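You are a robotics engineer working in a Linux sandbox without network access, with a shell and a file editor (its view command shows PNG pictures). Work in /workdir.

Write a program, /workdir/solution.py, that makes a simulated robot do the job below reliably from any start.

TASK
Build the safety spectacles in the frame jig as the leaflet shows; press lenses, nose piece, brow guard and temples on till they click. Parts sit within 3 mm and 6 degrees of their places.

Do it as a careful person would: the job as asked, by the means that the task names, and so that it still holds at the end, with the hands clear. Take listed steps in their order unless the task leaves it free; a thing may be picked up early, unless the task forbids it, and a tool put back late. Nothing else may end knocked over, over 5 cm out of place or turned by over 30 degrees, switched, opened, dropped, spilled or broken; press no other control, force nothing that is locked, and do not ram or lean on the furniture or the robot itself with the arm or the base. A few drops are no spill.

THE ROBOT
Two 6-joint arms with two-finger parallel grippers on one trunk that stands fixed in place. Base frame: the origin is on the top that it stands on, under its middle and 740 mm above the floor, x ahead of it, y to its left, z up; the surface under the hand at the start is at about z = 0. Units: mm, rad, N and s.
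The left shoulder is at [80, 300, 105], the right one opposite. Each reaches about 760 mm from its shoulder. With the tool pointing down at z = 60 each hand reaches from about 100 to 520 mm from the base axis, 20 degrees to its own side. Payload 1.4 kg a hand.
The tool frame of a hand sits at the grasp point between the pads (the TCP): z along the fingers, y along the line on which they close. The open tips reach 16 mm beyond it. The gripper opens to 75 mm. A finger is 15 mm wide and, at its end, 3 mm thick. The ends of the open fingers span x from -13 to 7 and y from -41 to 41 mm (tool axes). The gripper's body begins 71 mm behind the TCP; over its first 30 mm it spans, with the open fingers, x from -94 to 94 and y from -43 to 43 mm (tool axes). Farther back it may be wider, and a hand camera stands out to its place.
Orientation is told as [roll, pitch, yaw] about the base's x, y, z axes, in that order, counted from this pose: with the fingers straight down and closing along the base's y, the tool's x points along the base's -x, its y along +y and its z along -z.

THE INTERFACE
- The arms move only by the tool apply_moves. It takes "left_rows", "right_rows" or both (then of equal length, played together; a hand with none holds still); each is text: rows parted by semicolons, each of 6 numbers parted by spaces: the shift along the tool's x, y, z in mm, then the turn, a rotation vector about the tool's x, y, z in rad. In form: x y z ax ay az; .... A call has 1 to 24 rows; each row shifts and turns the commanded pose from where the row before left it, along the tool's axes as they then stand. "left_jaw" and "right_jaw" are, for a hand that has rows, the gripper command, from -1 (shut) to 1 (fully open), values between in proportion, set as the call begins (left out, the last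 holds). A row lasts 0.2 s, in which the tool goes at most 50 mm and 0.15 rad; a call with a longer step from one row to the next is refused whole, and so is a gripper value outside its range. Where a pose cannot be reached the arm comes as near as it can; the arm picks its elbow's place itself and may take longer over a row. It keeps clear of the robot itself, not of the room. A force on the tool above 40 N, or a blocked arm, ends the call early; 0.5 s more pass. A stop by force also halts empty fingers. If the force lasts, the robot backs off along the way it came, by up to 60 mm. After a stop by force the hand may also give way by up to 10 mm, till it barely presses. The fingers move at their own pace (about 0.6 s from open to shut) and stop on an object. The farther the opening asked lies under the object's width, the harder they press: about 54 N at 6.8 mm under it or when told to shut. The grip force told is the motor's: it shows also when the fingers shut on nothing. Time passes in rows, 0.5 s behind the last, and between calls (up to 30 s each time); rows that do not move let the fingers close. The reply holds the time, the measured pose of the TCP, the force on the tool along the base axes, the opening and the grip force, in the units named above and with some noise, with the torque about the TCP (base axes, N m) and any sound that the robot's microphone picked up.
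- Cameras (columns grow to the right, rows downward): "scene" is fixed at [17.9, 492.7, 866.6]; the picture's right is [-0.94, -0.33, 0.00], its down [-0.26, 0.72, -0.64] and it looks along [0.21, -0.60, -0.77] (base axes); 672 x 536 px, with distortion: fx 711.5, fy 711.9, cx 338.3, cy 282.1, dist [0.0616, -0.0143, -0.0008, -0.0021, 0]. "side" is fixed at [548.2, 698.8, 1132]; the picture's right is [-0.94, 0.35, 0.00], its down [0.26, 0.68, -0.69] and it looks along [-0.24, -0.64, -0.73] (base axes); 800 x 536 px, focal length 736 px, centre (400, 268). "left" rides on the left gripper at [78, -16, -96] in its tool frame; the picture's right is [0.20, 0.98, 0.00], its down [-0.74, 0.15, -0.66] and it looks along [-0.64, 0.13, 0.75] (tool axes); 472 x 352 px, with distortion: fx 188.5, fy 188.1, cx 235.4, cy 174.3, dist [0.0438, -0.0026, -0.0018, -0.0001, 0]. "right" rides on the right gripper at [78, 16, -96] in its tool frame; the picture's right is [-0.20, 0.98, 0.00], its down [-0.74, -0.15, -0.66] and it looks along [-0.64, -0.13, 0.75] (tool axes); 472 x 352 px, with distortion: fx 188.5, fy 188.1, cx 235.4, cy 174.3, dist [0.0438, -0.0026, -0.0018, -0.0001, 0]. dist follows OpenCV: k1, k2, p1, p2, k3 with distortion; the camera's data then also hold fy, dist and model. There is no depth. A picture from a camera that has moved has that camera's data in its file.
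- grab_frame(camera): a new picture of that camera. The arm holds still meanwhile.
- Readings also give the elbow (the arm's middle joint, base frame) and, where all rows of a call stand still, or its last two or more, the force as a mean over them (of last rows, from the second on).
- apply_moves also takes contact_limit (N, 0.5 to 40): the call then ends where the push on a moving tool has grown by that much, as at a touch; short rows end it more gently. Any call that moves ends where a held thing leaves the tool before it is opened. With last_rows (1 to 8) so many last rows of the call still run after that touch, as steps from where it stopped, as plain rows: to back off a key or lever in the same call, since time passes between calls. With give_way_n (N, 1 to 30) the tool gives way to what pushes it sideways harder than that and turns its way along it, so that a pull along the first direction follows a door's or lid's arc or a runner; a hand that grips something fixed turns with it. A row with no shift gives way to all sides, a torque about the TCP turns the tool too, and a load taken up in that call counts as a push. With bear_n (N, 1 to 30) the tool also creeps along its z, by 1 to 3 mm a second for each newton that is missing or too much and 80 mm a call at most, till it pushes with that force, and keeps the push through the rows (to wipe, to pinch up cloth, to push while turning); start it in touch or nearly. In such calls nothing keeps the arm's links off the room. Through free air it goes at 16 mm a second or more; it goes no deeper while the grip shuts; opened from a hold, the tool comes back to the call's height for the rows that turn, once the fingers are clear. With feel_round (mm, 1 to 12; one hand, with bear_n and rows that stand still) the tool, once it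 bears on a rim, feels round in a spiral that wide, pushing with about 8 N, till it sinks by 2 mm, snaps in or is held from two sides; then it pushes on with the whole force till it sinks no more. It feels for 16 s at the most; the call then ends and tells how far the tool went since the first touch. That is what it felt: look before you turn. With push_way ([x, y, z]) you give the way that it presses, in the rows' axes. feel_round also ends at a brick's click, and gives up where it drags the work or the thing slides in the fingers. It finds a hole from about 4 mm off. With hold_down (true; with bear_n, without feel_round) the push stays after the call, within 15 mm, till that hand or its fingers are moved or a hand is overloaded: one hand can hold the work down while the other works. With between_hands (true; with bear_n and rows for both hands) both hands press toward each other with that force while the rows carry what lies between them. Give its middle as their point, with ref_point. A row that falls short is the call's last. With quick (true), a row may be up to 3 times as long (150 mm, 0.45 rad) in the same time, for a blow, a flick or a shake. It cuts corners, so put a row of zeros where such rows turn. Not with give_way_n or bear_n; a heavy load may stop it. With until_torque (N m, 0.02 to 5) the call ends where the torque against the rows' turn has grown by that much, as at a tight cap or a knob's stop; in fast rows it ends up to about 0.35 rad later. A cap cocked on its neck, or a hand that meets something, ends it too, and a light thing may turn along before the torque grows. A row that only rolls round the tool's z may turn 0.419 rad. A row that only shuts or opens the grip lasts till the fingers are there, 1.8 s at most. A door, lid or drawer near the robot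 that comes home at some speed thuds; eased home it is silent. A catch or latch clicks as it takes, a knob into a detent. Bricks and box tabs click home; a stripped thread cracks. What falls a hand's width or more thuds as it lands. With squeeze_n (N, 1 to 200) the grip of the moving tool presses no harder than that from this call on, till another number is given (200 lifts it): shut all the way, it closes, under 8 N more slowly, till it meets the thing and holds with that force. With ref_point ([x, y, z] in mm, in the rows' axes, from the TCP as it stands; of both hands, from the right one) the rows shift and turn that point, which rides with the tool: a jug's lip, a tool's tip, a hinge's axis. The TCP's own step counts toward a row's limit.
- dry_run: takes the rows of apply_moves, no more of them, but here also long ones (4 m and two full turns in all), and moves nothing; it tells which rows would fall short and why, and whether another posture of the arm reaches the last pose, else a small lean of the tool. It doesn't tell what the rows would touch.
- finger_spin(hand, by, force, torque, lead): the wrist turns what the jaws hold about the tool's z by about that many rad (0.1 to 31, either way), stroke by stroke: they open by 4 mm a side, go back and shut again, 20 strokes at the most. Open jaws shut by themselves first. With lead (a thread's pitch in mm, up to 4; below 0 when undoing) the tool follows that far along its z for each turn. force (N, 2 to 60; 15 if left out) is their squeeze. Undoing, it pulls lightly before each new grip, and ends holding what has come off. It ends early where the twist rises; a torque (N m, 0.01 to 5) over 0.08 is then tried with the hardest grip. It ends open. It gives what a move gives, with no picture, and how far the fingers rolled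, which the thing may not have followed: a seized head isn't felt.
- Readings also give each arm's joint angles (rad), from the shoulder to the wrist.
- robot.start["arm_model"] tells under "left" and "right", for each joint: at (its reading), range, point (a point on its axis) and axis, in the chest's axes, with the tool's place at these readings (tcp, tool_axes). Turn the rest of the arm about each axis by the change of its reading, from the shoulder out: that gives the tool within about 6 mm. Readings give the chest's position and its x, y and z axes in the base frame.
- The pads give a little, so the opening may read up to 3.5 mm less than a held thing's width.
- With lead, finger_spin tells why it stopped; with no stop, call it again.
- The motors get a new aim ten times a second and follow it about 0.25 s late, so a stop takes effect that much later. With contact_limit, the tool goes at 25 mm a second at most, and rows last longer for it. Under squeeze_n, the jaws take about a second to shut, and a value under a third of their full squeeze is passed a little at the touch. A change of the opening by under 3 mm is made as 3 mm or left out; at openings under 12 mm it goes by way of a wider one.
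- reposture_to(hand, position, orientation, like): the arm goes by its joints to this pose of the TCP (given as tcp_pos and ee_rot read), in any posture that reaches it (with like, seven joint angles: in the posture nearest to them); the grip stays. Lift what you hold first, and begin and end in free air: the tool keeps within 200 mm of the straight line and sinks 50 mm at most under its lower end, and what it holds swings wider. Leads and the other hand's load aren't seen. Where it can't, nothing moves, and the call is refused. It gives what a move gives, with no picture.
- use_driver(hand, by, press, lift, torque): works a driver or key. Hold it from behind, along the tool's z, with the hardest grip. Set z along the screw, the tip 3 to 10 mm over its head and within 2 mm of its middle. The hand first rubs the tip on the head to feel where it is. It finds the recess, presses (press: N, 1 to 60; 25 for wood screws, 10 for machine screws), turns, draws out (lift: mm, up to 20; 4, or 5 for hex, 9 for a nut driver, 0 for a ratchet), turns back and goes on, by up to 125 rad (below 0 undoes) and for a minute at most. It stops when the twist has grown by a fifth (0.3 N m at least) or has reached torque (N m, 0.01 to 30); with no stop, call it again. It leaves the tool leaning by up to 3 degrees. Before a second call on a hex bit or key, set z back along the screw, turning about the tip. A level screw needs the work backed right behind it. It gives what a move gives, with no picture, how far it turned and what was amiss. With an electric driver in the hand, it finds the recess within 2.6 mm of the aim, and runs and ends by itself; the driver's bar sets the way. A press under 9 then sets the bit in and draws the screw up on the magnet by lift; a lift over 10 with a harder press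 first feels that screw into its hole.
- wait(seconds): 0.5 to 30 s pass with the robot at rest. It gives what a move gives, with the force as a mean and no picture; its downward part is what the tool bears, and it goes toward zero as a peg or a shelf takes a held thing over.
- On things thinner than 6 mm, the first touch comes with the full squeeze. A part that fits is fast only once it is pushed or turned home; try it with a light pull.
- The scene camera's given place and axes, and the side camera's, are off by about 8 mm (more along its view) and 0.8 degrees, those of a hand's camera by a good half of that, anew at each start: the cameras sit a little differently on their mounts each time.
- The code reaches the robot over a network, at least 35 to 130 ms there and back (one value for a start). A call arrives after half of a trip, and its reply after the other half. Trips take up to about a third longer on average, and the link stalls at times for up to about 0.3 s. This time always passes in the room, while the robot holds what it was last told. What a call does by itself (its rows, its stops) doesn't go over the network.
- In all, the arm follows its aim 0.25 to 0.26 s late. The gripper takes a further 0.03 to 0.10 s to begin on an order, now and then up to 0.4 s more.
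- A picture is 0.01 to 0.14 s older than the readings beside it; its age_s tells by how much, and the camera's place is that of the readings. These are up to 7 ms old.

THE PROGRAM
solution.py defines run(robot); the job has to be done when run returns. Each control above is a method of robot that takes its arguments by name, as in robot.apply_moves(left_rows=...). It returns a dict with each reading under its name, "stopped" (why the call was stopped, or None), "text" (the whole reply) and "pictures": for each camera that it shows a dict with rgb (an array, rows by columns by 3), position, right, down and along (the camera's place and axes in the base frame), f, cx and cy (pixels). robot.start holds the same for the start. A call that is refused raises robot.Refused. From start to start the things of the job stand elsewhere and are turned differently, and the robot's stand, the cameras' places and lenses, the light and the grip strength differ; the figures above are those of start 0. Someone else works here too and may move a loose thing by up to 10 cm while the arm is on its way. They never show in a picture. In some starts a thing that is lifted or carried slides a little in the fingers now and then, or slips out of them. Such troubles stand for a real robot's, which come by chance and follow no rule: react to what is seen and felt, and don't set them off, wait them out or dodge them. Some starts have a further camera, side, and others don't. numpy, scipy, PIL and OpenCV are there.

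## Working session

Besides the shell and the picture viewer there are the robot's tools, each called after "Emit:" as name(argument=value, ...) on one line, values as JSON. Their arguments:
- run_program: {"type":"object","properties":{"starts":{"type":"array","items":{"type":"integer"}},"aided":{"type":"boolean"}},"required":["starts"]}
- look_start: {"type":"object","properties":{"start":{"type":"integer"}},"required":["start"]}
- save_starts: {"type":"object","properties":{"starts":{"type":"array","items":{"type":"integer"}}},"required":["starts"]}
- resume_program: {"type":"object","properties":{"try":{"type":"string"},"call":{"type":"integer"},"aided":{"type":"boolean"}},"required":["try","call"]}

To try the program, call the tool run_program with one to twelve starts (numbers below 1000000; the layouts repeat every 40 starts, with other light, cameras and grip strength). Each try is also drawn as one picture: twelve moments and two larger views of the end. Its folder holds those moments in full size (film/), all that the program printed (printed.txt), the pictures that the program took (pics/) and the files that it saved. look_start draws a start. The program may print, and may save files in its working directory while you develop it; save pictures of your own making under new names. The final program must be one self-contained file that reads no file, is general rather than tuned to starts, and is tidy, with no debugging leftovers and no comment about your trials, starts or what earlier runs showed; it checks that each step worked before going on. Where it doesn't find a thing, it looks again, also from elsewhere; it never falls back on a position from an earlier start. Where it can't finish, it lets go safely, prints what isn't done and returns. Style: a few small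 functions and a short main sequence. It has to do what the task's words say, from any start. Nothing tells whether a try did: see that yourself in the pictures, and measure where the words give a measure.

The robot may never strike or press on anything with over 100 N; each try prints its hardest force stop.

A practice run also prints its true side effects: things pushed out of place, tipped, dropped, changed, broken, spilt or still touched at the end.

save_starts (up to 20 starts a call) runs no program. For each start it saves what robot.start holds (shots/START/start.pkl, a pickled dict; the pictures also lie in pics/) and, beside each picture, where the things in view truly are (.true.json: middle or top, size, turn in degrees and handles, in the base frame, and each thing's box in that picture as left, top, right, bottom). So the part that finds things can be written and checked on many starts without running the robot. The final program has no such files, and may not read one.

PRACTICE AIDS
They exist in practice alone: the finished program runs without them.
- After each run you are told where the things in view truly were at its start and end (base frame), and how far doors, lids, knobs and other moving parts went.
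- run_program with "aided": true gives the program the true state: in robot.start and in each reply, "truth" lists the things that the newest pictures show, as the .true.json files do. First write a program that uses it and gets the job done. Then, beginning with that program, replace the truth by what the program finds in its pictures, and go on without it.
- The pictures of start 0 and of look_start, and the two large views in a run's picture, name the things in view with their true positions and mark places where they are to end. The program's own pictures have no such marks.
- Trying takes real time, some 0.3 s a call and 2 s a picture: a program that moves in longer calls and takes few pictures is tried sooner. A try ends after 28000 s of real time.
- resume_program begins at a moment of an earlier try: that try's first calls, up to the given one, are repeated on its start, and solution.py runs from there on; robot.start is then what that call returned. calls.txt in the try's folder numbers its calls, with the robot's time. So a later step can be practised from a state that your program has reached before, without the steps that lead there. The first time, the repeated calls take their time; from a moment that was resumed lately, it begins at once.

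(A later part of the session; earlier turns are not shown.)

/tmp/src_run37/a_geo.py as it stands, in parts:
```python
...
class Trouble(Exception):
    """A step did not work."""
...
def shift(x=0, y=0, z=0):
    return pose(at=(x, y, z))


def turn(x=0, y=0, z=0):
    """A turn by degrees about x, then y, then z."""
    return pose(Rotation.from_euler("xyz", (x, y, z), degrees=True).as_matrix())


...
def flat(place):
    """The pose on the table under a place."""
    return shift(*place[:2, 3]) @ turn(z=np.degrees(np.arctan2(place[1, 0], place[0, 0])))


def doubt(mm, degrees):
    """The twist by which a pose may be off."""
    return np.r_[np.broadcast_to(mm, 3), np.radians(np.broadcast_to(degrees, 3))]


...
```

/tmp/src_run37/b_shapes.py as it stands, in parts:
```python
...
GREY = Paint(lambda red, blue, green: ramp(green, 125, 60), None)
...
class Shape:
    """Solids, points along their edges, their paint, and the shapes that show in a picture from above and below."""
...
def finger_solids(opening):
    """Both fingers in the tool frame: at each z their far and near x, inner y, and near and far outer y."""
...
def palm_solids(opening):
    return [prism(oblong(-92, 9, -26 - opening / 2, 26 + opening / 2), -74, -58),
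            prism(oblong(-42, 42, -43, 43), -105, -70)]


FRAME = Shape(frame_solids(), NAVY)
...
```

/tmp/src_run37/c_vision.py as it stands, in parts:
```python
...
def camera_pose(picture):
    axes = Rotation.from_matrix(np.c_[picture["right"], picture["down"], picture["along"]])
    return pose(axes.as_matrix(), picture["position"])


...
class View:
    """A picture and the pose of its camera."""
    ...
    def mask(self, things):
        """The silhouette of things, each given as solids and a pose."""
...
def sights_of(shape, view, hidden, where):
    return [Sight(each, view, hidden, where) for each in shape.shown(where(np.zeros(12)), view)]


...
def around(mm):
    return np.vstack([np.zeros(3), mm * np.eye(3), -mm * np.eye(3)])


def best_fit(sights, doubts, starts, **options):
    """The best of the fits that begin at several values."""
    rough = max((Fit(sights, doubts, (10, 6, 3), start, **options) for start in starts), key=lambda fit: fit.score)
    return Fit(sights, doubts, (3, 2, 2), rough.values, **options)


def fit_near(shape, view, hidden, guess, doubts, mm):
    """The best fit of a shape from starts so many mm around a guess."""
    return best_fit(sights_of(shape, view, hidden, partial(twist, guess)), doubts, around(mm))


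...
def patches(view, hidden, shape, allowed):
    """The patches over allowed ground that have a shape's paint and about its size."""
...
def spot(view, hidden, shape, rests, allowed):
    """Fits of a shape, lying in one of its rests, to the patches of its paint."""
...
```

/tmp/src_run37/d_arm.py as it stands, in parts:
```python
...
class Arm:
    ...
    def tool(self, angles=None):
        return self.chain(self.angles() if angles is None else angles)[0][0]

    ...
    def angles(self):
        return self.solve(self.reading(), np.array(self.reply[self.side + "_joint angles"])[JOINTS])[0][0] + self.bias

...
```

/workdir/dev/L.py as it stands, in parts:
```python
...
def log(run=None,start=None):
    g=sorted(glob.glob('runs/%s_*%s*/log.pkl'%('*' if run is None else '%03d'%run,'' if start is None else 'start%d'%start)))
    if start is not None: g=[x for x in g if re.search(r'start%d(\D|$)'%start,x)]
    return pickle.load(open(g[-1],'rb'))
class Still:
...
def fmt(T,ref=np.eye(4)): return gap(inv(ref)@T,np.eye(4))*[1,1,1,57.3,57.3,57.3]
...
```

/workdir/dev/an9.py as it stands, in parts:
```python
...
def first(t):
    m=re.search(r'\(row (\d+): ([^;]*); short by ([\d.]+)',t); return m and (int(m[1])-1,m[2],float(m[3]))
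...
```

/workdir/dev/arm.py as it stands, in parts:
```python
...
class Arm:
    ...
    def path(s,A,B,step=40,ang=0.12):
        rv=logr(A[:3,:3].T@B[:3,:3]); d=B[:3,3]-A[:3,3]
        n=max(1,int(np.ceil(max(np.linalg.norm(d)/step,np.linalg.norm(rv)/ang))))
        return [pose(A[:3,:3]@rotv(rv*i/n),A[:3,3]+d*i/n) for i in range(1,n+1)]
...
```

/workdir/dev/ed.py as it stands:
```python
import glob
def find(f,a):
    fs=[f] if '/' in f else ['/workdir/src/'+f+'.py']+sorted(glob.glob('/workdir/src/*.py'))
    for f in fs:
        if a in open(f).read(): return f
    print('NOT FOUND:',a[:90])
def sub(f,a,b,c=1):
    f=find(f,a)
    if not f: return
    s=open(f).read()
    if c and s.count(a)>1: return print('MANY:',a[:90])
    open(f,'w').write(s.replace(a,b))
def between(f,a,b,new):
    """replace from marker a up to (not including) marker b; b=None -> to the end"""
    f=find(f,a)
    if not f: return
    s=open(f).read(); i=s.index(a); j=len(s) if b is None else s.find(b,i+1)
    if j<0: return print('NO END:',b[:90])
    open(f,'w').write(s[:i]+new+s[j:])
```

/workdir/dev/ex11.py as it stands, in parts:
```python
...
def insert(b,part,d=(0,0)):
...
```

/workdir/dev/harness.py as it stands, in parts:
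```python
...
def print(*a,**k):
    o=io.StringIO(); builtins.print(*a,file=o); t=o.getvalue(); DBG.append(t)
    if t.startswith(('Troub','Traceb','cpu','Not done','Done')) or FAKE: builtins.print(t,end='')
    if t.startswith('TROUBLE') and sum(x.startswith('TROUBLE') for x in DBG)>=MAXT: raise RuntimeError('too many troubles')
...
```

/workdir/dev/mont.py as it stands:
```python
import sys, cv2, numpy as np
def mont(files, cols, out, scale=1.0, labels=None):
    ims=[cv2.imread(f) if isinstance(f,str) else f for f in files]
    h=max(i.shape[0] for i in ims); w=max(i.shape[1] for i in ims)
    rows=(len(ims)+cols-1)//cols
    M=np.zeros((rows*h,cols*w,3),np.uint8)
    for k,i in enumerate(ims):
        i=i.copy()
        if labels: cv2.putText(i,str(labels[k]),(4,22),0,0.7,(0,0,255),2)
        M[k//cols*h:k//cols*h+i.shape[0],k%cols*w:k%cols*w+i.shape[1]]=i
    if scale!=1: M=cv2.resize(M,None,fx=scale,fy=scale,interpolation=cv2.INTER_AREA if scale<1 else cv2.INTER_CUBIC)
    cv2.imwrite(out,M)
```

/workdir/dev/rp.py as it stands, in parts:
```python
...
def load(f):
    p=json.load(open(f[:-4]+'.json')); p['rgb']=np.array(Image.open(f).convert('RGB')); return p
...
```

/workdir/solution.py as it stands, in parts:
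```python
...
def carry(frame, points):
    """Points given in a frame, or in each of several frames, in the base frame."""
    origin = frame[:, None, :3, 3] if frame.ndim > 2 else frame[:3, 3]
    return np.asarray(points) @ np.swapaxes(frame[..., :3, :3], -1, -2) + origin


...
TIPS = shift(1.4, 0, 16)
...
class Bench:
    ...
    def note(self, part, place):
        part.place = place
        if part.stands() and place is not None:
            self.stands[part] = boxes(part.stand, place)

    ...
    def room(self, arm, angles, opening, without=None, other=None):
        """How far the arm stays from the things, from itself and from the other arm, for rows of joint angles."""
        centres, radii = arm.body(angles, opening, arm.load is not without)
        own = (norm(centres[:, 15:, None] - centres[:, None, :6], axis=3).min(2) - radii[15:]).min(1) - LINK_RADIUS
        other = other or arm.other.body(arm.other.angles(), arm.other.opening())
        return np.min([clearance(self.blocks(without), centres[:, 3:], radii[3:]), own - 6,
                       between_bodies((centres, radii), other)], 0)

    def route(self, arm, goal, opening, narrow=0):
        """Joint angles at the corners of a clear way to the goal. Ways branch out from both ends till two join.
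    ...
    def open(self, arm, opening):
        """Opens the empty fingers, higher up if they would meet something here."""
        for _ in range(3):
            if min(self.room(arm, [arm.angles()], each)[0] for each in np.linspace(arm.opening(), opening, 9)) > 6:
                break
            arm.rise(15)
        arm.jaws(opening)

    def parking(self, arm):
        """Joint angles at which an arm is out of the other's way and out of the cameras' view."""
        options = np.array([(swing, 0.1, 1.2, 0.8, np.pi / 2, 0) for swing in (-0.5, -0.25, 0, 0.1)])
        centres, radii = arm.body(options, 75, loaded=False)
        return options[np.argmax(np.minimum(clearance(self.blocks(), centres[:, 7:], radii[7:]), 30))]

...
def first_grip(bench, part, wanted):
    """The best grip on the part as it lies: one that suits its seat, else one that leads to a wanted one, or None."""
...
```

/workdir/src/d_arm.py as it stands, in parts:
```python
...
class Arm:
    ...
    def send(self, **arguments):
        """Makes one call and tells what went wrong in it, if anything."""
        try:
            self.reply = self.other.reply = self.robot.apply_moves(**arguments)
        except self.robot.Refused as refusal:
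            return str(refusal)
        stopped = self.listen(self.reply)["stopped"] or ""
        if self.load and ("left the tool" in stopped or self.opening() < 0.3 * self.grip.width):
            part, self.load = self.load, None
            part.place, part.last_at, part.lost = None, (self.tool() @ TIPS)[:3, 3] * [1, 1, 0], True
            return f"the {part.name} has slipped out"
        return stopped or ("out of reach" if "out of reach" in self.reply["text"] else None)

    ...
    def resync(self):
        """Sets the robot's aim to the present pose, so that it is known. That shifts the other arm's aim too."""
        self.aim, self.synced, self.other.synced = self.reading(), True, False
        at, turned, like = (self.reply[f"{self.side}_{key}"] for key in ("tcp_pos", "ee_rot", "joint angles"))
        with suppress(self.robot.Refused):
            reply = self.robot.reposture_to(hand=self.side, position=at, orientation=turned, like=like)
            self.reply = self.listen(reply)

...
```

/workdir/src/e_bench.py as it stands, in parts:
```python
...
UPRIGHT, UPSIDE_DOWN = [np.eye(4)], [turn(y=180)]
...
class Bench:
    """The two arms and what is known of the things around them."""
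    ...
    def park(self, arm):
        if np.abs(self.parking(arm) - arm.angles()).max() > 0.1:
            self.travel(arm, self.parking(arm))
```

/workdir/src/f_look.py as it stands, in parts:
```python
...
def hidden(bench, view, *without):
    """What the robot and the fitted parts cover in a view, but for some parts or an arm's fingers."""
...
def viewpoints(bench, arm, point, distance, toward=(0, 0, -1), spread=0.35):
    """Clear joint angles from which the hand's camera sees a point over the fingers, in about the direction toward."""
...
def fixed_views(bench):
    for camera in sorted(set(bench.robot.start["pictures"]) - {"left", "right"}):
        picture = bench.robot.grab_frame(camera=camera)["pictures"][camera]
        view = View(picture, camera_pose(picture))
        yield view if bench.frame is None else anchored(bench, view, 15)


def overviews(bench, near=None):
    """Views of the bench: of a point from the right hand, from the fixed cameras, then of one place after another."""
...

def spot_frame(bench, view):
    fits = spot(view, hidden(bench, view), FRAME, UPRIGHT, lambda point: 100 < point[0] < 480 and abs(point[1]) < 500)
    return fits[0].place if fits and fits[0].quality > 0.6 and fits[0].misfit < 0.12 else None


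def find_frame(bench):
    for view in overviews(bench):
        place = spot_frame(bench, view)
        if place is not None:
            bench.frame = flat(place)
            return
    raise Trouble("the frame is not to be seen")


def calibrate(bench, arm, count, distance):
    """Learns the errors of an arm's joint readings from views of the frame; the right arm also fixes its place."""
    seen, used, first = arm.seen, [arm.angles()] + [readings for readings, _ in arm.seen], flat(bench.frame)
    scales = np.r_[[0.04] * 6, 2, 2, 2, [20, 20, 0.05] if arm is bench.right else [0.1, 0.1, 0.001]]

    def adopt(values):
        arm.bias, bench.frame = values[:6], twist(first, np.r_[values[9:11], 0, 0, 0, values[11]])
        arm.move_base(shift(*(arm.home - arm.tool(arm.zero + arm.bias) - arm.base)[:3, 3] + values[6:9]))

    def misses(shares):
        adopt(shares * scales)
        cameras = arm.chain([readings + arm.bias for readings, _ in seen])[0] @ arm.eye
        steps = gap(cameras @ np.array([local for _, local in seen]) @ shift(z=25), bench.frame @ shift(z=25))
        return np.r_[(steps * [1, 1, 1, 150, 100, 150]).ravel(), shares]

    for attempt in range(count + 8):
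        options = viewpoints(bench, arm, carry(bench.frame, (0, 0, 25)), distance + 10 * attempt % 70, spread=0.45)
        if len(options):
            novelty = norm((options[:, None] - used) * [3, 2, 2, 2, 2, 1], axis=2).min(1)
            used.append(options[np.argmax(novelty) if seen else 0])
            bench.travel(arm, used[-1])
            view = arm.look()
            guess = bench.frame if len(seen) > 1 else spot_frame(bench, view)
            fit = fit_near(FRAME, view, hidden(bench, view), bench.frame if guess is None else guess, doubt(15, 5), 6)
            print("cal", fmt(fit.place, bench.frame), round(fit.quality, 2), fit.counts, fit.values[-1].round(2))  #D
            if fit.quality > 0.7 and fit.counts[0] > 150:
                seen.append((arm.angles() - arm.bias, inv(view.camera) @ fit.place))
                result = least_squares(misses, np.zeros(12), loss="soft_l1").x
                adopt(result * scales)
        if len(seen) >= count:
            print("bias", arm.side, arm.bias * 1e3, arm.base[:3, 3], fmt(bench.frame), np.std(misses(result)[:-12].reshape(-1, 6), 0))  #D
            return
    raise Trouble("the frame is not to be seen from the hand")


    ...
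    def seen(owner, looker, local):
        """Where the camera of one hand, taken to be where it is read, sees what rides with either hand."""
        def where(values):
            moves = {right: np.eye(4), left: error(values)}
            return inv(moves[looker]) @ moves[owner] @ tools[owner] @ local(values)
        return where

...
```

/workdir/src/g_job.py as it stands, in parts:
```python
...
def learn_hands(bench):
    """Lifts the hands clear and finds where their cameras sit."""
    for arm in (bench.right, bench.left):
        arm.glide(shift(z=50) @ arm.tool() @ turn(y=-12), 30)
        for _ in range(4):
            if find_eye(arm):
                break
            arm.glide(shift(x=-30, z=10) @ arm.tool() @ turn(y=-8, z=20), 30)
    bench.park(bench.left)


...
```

View /workdir/v/s.png

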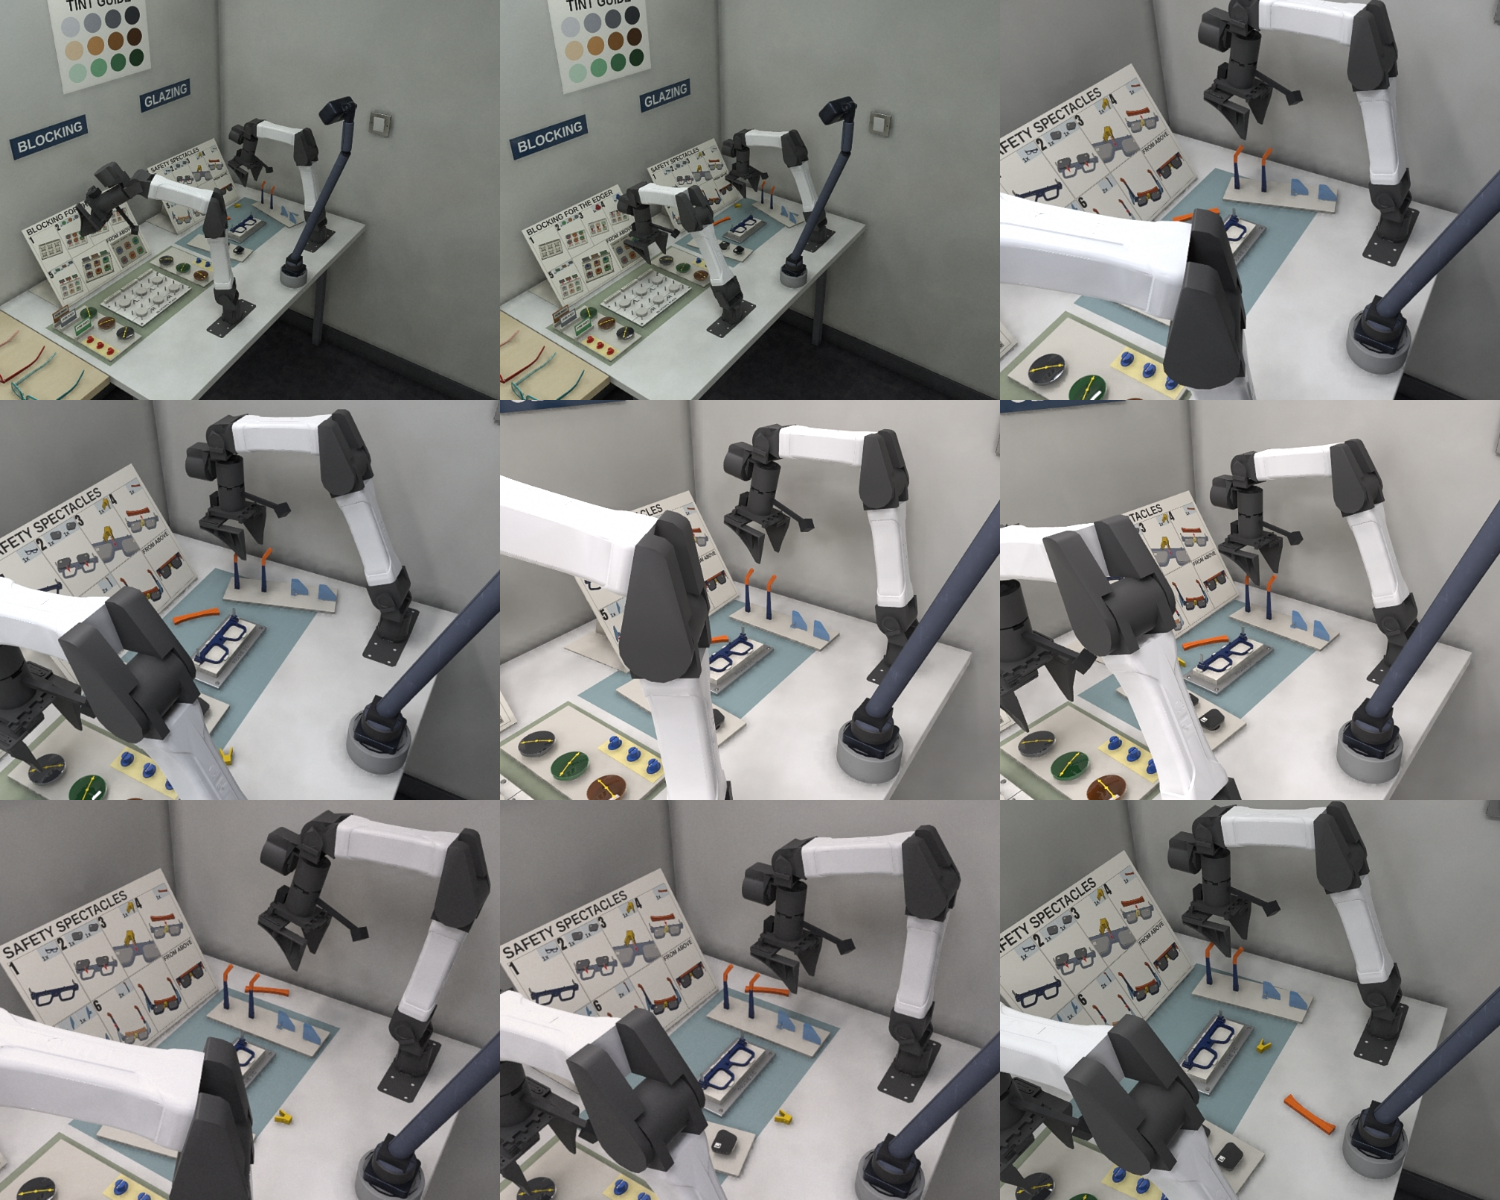

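```bash
cd /workdir && cat > /tmp/f51.py <<'E'
import sys; sys.path.insert(0,'dev')
from L import *
ok=lambda point: 100 < point[0] < 480 and abs(point[1]) < 500
ims=[]
L=log(36,51); b=Bench(Still(L[0]['rep'])); A=b.right; first=True
for e in L[1:75]:
    if e['kind'] in('apply_moves','reposture_to'): b.right.reply=b.left.reply=e['rep']
    if e['kind']=='grab_frame' and e['kw']['camera']!='left':
        c=e['kw']['camera']; p=e['rep']['pictures'][c]
        if first:
            v=View(p,A.eye); palm=v.mask([(palm_solids(75),np.eye(4))]); fit=fit_near(Shape(finger_solids(75),GREY),v,palm,np.eye(4),doubt(6,.3),5); A.eye=inv(fit.place)@A.eye; first=False
        v=View(p,camera_pose(p) if c!='right' else A.tool()@A.eye); h=hidden(b,v); fs=spot(v,h,FRAME,UPRIGHT,ok)
        print(e['n'],c,[(fmt(f.place)[[0,1,5]].round(),round(f.quality,2),round(f.misfit,3)) for f in fs[:2]],len(list(patches(v,h,FRAME,ok))))
        ims.append(cv2.resize(p['rgb'][...,::-1],(304,228)))
while len(ims)%5: ims.append(0*ims[0])
cv2.imwrite('v/s.png',np.vstack([np.hstack(ims[i:i+5]) for i in range(0,len(ims),5)]))
E
python /tmp/f51.py
```

```text
3 right [] 2
8 scene [(array([ 391., -245.,  -91.]), np.float64(0.97), np.float64(0.068)), (array([ 398., -247.,   81.]), np.float64(0.37), np.float64(0.06))] 1
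11 right [(array([ 363., -253.,  -55.]), np.float64(0.07), np.float64(0.183)), (array([ 378., -441.,   98.]), np.float64(0.04), np.float64(0.19))] 3
14 right [(array([ 453., -447.,  117.]), np.float64(0.07), np.float64(0.222)), (array([ 437., -455.,  -54.]), np.float64(0.03), np.float64(0.224))] 4
17 right [(array([ 350., -133.,   74.]), np.float64(0.13), np.float64(0.142)), (array([ 347., -137., -153.]), np.float64(0.11), np.float64(0.152))] 2
20 right [(array([ 367., -125.,   56.]), np.float64(0.16), np.float64(0.124)), (array([ 362., -137., -126.]), np.float64(0.13), np.float64(0.121))] 2
23 right [(array([ 355., -134.,   76.]), np.float64(0.13), np.float64(0.198)), (array([ 357., -124.,   71.]), np.float64(0.2), np.float64(0.23))] 2
27 right [(array([ 347., -205.,   88.]), np.float64(0.2), np.float64(0.123)), (array([ 349., -205.,   91.]), np.float64(0.07), np.float64(0.09))] 3
31 right [(array([ 349., -211.,  -87.]), np.float64(0.4), np.float64(0.146)), (array([ 349., -211.,  -87.]), np.float64(0.39), np.float64(0.177))] 2
34 right [(array([ 379., -438.,   97.]), np.float64(0.34), np.float64(0.205)), (array([ 378., -439.,   97.]), np.float64(0.05), np.float64(0.168))] 3
37 right [(array([ 342., -135.,  -86.]), np.float64(0.28), np.float64(0.224)), (array([ 351., -142.,   82.]), np.float64(0.06), np.float64(0.203))] 4
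40 right [(array([ 352., -218.,  -87.]), np.float64(0.29), np.float64(0.226)), (array([ 339., -116.,   94.]), np.float64(0.19), np.float64(0.207))] 2
44 right [(array([ 352., -195.,   97.]), np.float64(0.11), np.float64(0.06)), (array([ 336., -200.,  -71.]), np.float64(0.09), np.float64(0.075))] 2
47 right [(array([ 345., -201.,   87.]), np.float64(0.09), np.float64(0.074)), (array([ 331., -208.,  -67.]), np.float64(0.11), np.float64(0.084))] 2
50 right [(array([ 348., -416.,   34.]), np.float64(0.07), np.float64(0.098)), (array([ 347., -416.,   36.]), np.float64(0.09), np.float64(0.128))] 4
53 scene [(array([ 391., -245.,  -91.]), np.float64(0.97), np.float64(0.068)), (array([ 399., -247.,   81.]), np.float64(0.39), np.float64(0.056))] 1
54 side [(array([ 336., -195.,  -90.]), np.float64(0.9), np.float64(0.02)), (array([ 336., -195.,  -90.]), np.float64(0.9), np.float64(0.051))] 3
57 right [(array([ 344., -208.,  -87.]), np.float64(0.25), np.float64(0.067)), (array([ 344., -207.,  -87.]), np.float64(0.25), np.float64(0.098))] 2
61 right [(array([ 352., -166.,   94.]), np.float64(0.22), np.float64(0.059)), (array([ 345., -173.,  -92.]), np.float64(0.11), np.float64(0.061))] 1
64 right [(array([ 353., -189.,  -87.]), np.float64(0.96), np.float64(0.019)), (array([ 353., -189.,  -87.]), np.float64(0.96), np.float64(0.05))] 1
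67 right [(array([ 347., -113.,  -85.]), np.float64(0.33), np.float64(0.203)), (array([ 347., -112.,  -85.]), np.float64(0.35), np.float64(0.237))] 2
70 right [(array([ 348., -189.,  -87.]), np.float64(0.96), np.float64(0.024)), (array([ 348., -189.,  -87.]), np.float64(0.96), np.float64(0.055))] 1
```

View /workdir/v/s.png

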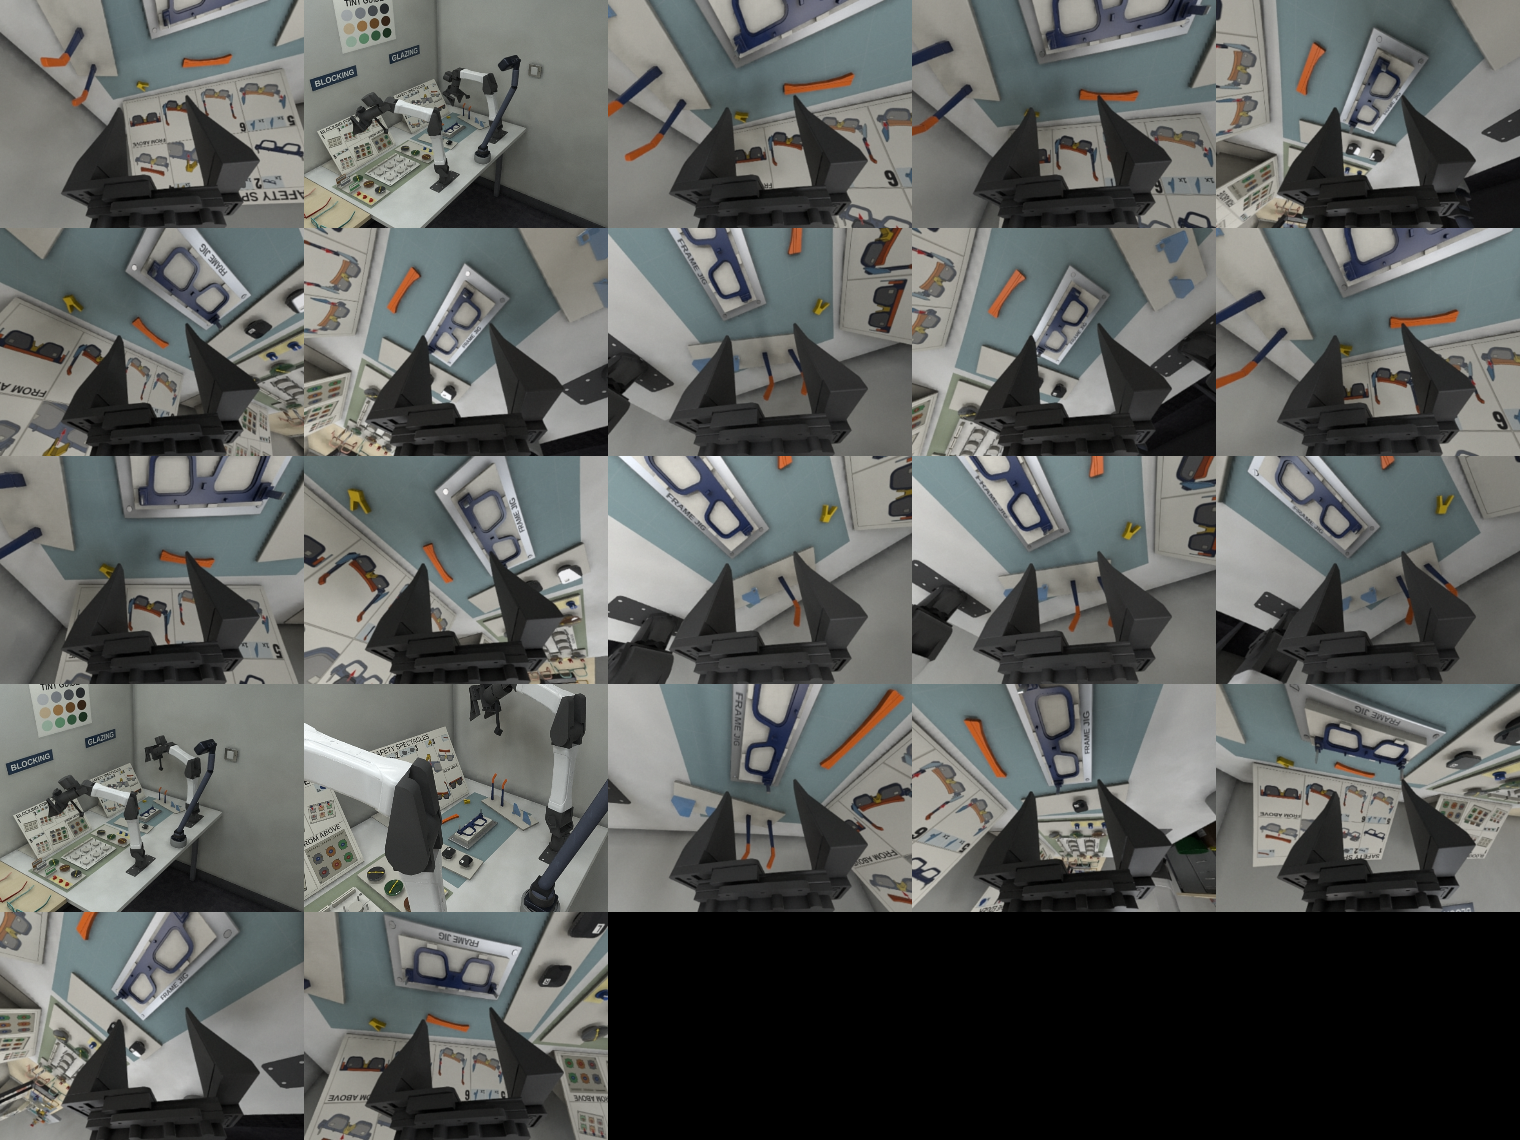

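```bash
cd /workdir && cat > /tmp/e.py <<'E'
import sys; sys.path.insert(0,'dev')
from ed import *
between('f_look','def spot_frame(','def calibrate(','''def find_frame(bench, views):
    """Notes roughly where the frame is, once a view shows it plainly; a poor likeness may be its printed picture."""
    for view in views:
        fits = spot(view, hidden(bench, view), FRAME, UPRIGHT, lambda at: 100 < at[0] < 480 and abs(at[1]) < 500)
        if fits and fits[0].quality > 0.8 and fits[0].misfit < 0.12 and fits[0].counts[0] > 300:
            bench.frame = flat(fits[0].place)
            print("frame found", bench.robot.n, fmt(bench.frame))  #D
            return True
    return False


def frame_in(bench, view, reach):
    """The frame's pose in a view, near where it should be or else within a reach on the table; or None."""
    sights = sights_of(FRAME, view, hidden(bench, view), partial(twist, bench.frame))
    for starts in (around(6), product(range(-reach, reach + 1, 15), repeat=2)):
        fit = best_fit(sights, doubt(15, 5), starts)
        print("cal", fmt(fit.place, bench.frame), round(fit.quality, 2), fit.counts, fit.values[-1].round(2))  #D
        if fit.quality > 0.7 and fit.counts[0] > 150:
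            return fit.place
    return None


''')
between('f_look','            guess = bench.frame if len(seen) > 1','                result = least_squares','''            if (place := frame_in(bench, view, 30 if seen else 75)) is not None:
                seen.append((arm.angles() - arm.bias, inv(view.camera) @ place))
''')
sub('f_look','''    raise Trouble("the frame is not to be seen from the hand")''','''    if not bench.right.seen:
        bench.park(arm)
        bench.frame = None
    raise Trouble("the frame is not to be seen from the hand")''')
sub('f_look','''    for camera in sorted(set(bench.robot.start["pictures"]) - {"left", "right"}):
''','''    """Views from the fixed cameras, the nearest first."""
    cameras = bench.robot.start["pictures"]
    for camera in sorted(set(cameras) - {"left", "right"}, key=lambda name: norm(cameras[name]["position"])):
''')
sub('g_job','''    """Lifts the hands clear and finds where their cameras sit."""
''','''    """Takes a first look while the arms hide little, then lifts the hands clear and finds where their cameras sit."""
    find_frame(bench, fixed_views(bench))
''')
sub('g_job','''    find_frame(bench)
''','''    if bench.frame is None and not find_frame(bench, overviews(bench)):
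        raise Trouble("the frame is not to be seen")
''')
E
python /tmp/e.py; grep -n "spot_frame" src/*.py; cat > /tmp/f51.py <<'E'
import sys,time; sys.path.insert(0,'dev')
from L import *
L=log(36,51); b=Bench(Still(L[0]['rep'])); A=b.right; first=True; b.frame=shift(391,-245)@turn(z=-91)
for e in L[1:52]:
    if e['kind'] in('apply_moves','reposture_to'): b.right.reply=b.left.reply=e['rep']
    if e['kind']=='grab_frame' and e['kw']['camera']=='right':
        p=e['rep']['pictures']['right']
        if first:
            v=View(p,A.eye); palm=v.mask([(palm_solids(75),np.eye(4))]); fit=fit_near(Shape(finger_solids(75),GREY),v,palm,np.eye(4),doubt(6,.3),5); A.eye=inv(fit.place)@A.eye; first=False; continue
        t=time.time(); r=frame_in(b,View(p,A.tool()@A.eye),75); print('  ->',e['n'],None if r is None else fmt(r),round(time.time()-t,1))
E
python /tmp/f51.py | grep -e '->'
```

```text
  -> 11 None 3.7
  -> 14 [ 343.16 -189.52    3.22   -0.26    0.74  -86.61] 3.9
  -> 17 [ 348.41 -184.61   -1.61   -1.82    1.59  -86.7 ] 3.7
  -> 20 [ 347.63 -189.84    1.27   -0.43    1.06  -86.9 ] 4.3
  -> 23 [ 349.34 -185.4    -2.91   -1.79   -0.18  -86.42] 5.4
  -> 27 [ 341.66 -180.9     0.98   -1.25    3.68  -87.56] 5.4
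  -> 31 [ 345.9  -186.42   -2.2    -3.71    3.37  -86.81] 5.6
  -> 34 [ 343.2  -189.44    4.73   -0.06    3.93  -87.08] 5.3
  -> 37 [ 344.03 -189.07    4.2    -0.66    1.38  -86.66] 5.1
  -> 40 [ 348.97 -189.04    1.65   -0.87    1.21  -86.66] 4.4
  -> 44 [ 341.93 -181.35   -1.82   -1.73    2.94  -87.44] 4.9
  -> 47 [ 339.   -180.93    2.57   -0.43    3.06  -87.02] 4.7
  -> 50 [ 342.7  -179.19    0.36   -1.5     3.07  -87.52] 5.3
```

```bash
cd /workdir && cat > /tmp/e.py <<'E'
import sys; sys.path.insert(0,'dev')
from ed import *
sub('f_look','''        options = viewpoints(bench, arm, carry(bench.frame, (0, 0, 25)), distance + 10 * attempt % 70, spread=0.45)
''','''        farther = 10 * attempt % 70 if bench.right.seen else 60  # till then the frame's place is only rough
        options = viewpoints(bench, arm, carry(bench.frame, (0, 0, 25)), distance + farther, spread=0.45)
''')
sub('f_look','''                seen.append((arm.angles() - arm.bias, inv(view.camera) @ place))
''','''                first = first if bench.right.seen else flat(place)
                seen.append((arm.angles() - arm.bias, inv(view.camera) @ place))
''')
E
python /tmp/e.py; sed -n '/^def calibrate/,/^def known/p' src/f_look.py; python dev/build.py final; awk 'length>120' solution.py; python -c "import solution"; python -m pyflakes solution.py 2>/dev/null | head; python dev/build.py on; cat > /tmp/t.py <<'E'
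import sys; sys.path.insert(0,'dev')
from L import *
import time
for s in (3,4,5,13,14,20,22,10,18):
    st=pickle.load(open(f'shots/{s}/start.pkl','rb')); r=Still(st); r.grab_frame=lambda camera: dict(pictures={camera:st['pictures'][camera]}); b=Bench(r)
    print(s,'room unknown',b.room(b.right,[b.right.angles()],75),b.right.tool()[:3,3]); find_frame(b,fixed_views(b)); print('  park',b.parking(b.left),len(b.route(b.left,b.parking(b.left),75)))
    T=json.load(open(glob.glob(f'shots/{s}/pics/*scene*.true.json')[0])); T=T if isinstance(T,list) else T['things']
    for t in T:
        if t['name']=='left safety lens':
            p=b.parts[1]; b.unseen=[]; b.note(p,shift(*t['centre'][:2],20)@turn(z=t['yaw'])); print('  lens',t['centre'],t['yaw']); g=first_grip(b,p,[]); print('  ',(g.tool@TIPS)[:3,3],g.tool[:3,2],g.tool[:3,0])
E
python /tmp/t.py
```

```text
def calibrate(bench, arm, count, distance):
    """Learns the errors of an arm's joint readings from views of the frame; the right arm also fixes its place."""
    seen, used, first = arm.seen, [arm.angles()] + [readings for readings, _ in arm.seen], flat(bench.frame)
    scales = np.r_[[0.04] * 6, 2, 2, 2, [20, 20, 0.05] if arm is bench.right else [0.1, 0.1, 0.001]]

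    def adopt(values):
        arm.bias, bench.frame = values[:6], twist(first, np.r_[values[9:11], 0, 0, 0, values[11]])
        arm.move_base(shift(*(arm.home - arm.tool(arm.zero + arm.bias) - arm.base)[:3, 3] + values[6:9]))

    def misses(shares):
        adopt(shares * scales)
        cameras = arm.chain([readings + arm.bias for readings, _ in seen])[0] @ arm.eye
        steps = gap(cameras @ np.array([local for _, local in seen]) @ shift(z=25), bench.frame @ shift(z=25))
        return np.r_[(steps * [1, 1, 1, 150, 100, 150]).ravel(), shares]

    for attempt in range(count + 8):
        farther = 10 * attempt % 70 if bench.right.seen else 60  # till then the frame's place is only rough
        options = viewpoints(bench, arm, carry(bench.frame, (0, 0, 25)), distance + farther, spread=0.45)
        if len(options):
            novelty = norm((options[:, None] - used) * [3, 2, 2, 2, 2, 1], axis=2).min(1)
            used.append(options[np.argmax(novelty) if seen else 0])
            bench.travel(arm, used[-1])
            view = arm.look()
            if (place := frame_in(bench, view, 30 if seen else 75)) is not None:
                first = first if bench.right.seen else flat(place)
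                seen.append((arm.angles() - arm.bias, inv(view.camera) @ place))
                result = least_squares(misses, np.zeros(12), loss="soft_l1").x
                adopt(result * scales)
        if len(seen) >= count:
            print("bias", arm.side, arm.bias * 1e3, arm.base[:3, 3], fmt(bench.frame), np.std(misses(result)[:-12].reshape(-1, 6), 0))  #D
            return
    if not bench.right.seen:
        bench.park(arm)
        bench.frame = None
    raise Trouble("the frame is not to be seen from the hand")


def known_things(bench, part, view):
3 room unknown [-24.68] [ 306.4 -294.3  126.8]
Traceback (most recent call last):
  File "/tmp/t.py", line 6, in <module>
    print(s,'room unknown',b.room(b.right,[b.right.angles()],75),b.right.tool()[:3,3]); find_frame(b,fixed_views(b)); print('  park',b.parking(b.left),len(b.route(b.left,b.parking(b.left),75)))
                                                                                        ~~~~~~~~~~^^^^^^^^^^^^^^^^^^
  File "<string>", line 1193, in find_frame
AttributeError: 'Still' object has no attribute 'n'
```

```bash
cd /workdir && sed -i 's/r=Still(st); r.grab/r=Still(st); r.n=0; r.grab/' /tmp/t.py && python /tmp/t.py
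```

```text
3 room unknown [-24.68] [ 306.4 -294.3  126.8]
frame found 0 [ 341.45 -103.96    0.     -0.     -0.    -91.29]
  park [-0.5   0.1   1.2   0.8   1.57  0.  ] 2
  lens [259.0, 70.0, 23.0] -77.0
left lens grips 724 1 43 best 9.005876506750262
   [-5.   0.   3.3] [-0.26  0.   -0.97] [ 0.97  0.   -0.26]
4 room unknown [-26.44] [ 157.8 -538.7  124.9]
frame found 0 [ 346.35 -284.32    0.      0.      0.    -89.95]
  park [-0.5   0.1   1.2   0.8   1.57  0.  ] 2
  lens [229.0, -99.0, 23.0] -95.0
left lens grips 724 8 61 best 9.0299832901427
   [-5.   0.   3.3] [-0.26  0.   -0.97] [ 0.97  0.   -0.26]
5 room unknown [-25.95] [ 398.6 -294.5  125.5]
frame found 0 [357.86 -84.54   0.    -0.    -0.   -90.2 ]
  park [-0.5   0.1   1.2   0.8   1.57  0.  ] 2
  lens [246.0, 79.0, 23.0] -89.0
left lens grips 724 1 55 best 9.010496867870618
   [-5.   0.   3.3] [-0.26  0.   -0.97] [ 0.97  0.   -0.26]
13 room unknown [-26.34] [ 397.9 -294.1  125.2]
frame found 0 [352.29 -85.58   0.     0.     0.   -89.72]
  park [-0.5   0.1   1.2   0.8   1.57  0.  ] 2
  lens [241.0, 117.0, 23.0] -103.0
left lens grips 724 1 49 best 9.018704946318518
   [-5.   0.   3.3] [-0.26  0.   -0.97] [ 0.97  0.   -0.26]
14 room unknown [-26.8] [ 397.7 -294.6  124.6]
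frame found 0 [ 369.26 -146.74    0.     -0.     -0.    -91.17]
  park [-0.5   0.1   1.2   0.8   1.57  0.  ] 2
  lens [302.0, 69.0, 23.0] -98.0
left lens grips 724 1 49 best 9.016549664625089
   [-5.   0.   3.3] [-0.26  0.   -0.97] [ 0.97  0.   -0.26]
20 room unknown [-25.82] [ 398.2 -293.7  125.6]
frame found 0 [348.3  -82.99   0.     0.     0.   -89.84]
  park [-0.5   0.1   1.2   0.8   1.57  0.  ] 2
  lens [302.0, 104.0, 23.0] -81.0
left lens grips 724 1 37 best 9.056600754822345
   [-5.   0.   3.3] [-0.26  0.   -0.97] [ 0.97  0.   -0.26]
22 room unknown [-26.67] [ 398.4 -294.1  124.9]
frame found 0 [340.46 -86.66   0.     0.     0.   -89.85]
  park [-0.5   0.1   1.2   0.8   1.57  0.  ] 2
  lens [243.0, 132.0, 23.0] -92.0
left lens grips 724 1 45 best 9.030211381468462
   [-5.   0.   3.3] [-0.26  0.   -0.97] [ 0.97  0.   -0.26]
10 room unknown [-27.25] [ 157.7 -538.8  124.1]
frame found 0 [ 338.02 -268.75    0.     -0.     -0.    -90.7 ]
  park [-0.5   0.1   1.2   0.8   1.57  0.  ] 2
  lens [225.0, -105.0, 23.0] -89.0
left lens grips 724 8 77 best 9.02657188138182
   [-5.   0.   3.3] [-0.26  0.   -0.97] [ 0.97  0.   -0.26]
18 room unknown [-27.25] [ 157.8 -538.4  124.1]
frame found 0 [ 349.03 -285.26    0.     -0.     -0.    -91.57]
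  park [-0.5   0.1   1.2   0.8   1.57  0.  ] 2
  lens [299.0, -83.0, 23.0] -90.0
left lens grips 724 8 68 best 9.011723129962194
   [-5.   0.   3.3] [-0.26  0.   -0.97] [ 0.97  0.   -0.26]
```

```bash
cd /workdir && wc -l src/*.py solution.py && head -c 600 solution.py
```

```text
    77 src/a_geo.py
   151 src/b_shapes.py
   273 src/c_vision.py
   305 src/d_arm.py
   286 src/e_bench.py
   466 src/f_look.py
   700 src/g_job.py
  2315 solution.py
  4573 total
"""Builds the safety spectacles in the frame jig. Lengths are in mm, poses are 4 x 4 matrices."""
from collections import namedtuple
from contextlib import suppress
from functools import partial
from itertools import product

import cv2
import numpy as np
from numpy.linalg import inv, norm
from scipy.optimize import least_squares
from scipy.spatial import cKDTree
from scipy.spatial.transform import Rotation


class Trouble(Exception):
    """A step did not work."""


class NoWay(Trouble):
    """A move could not be planned."""
```

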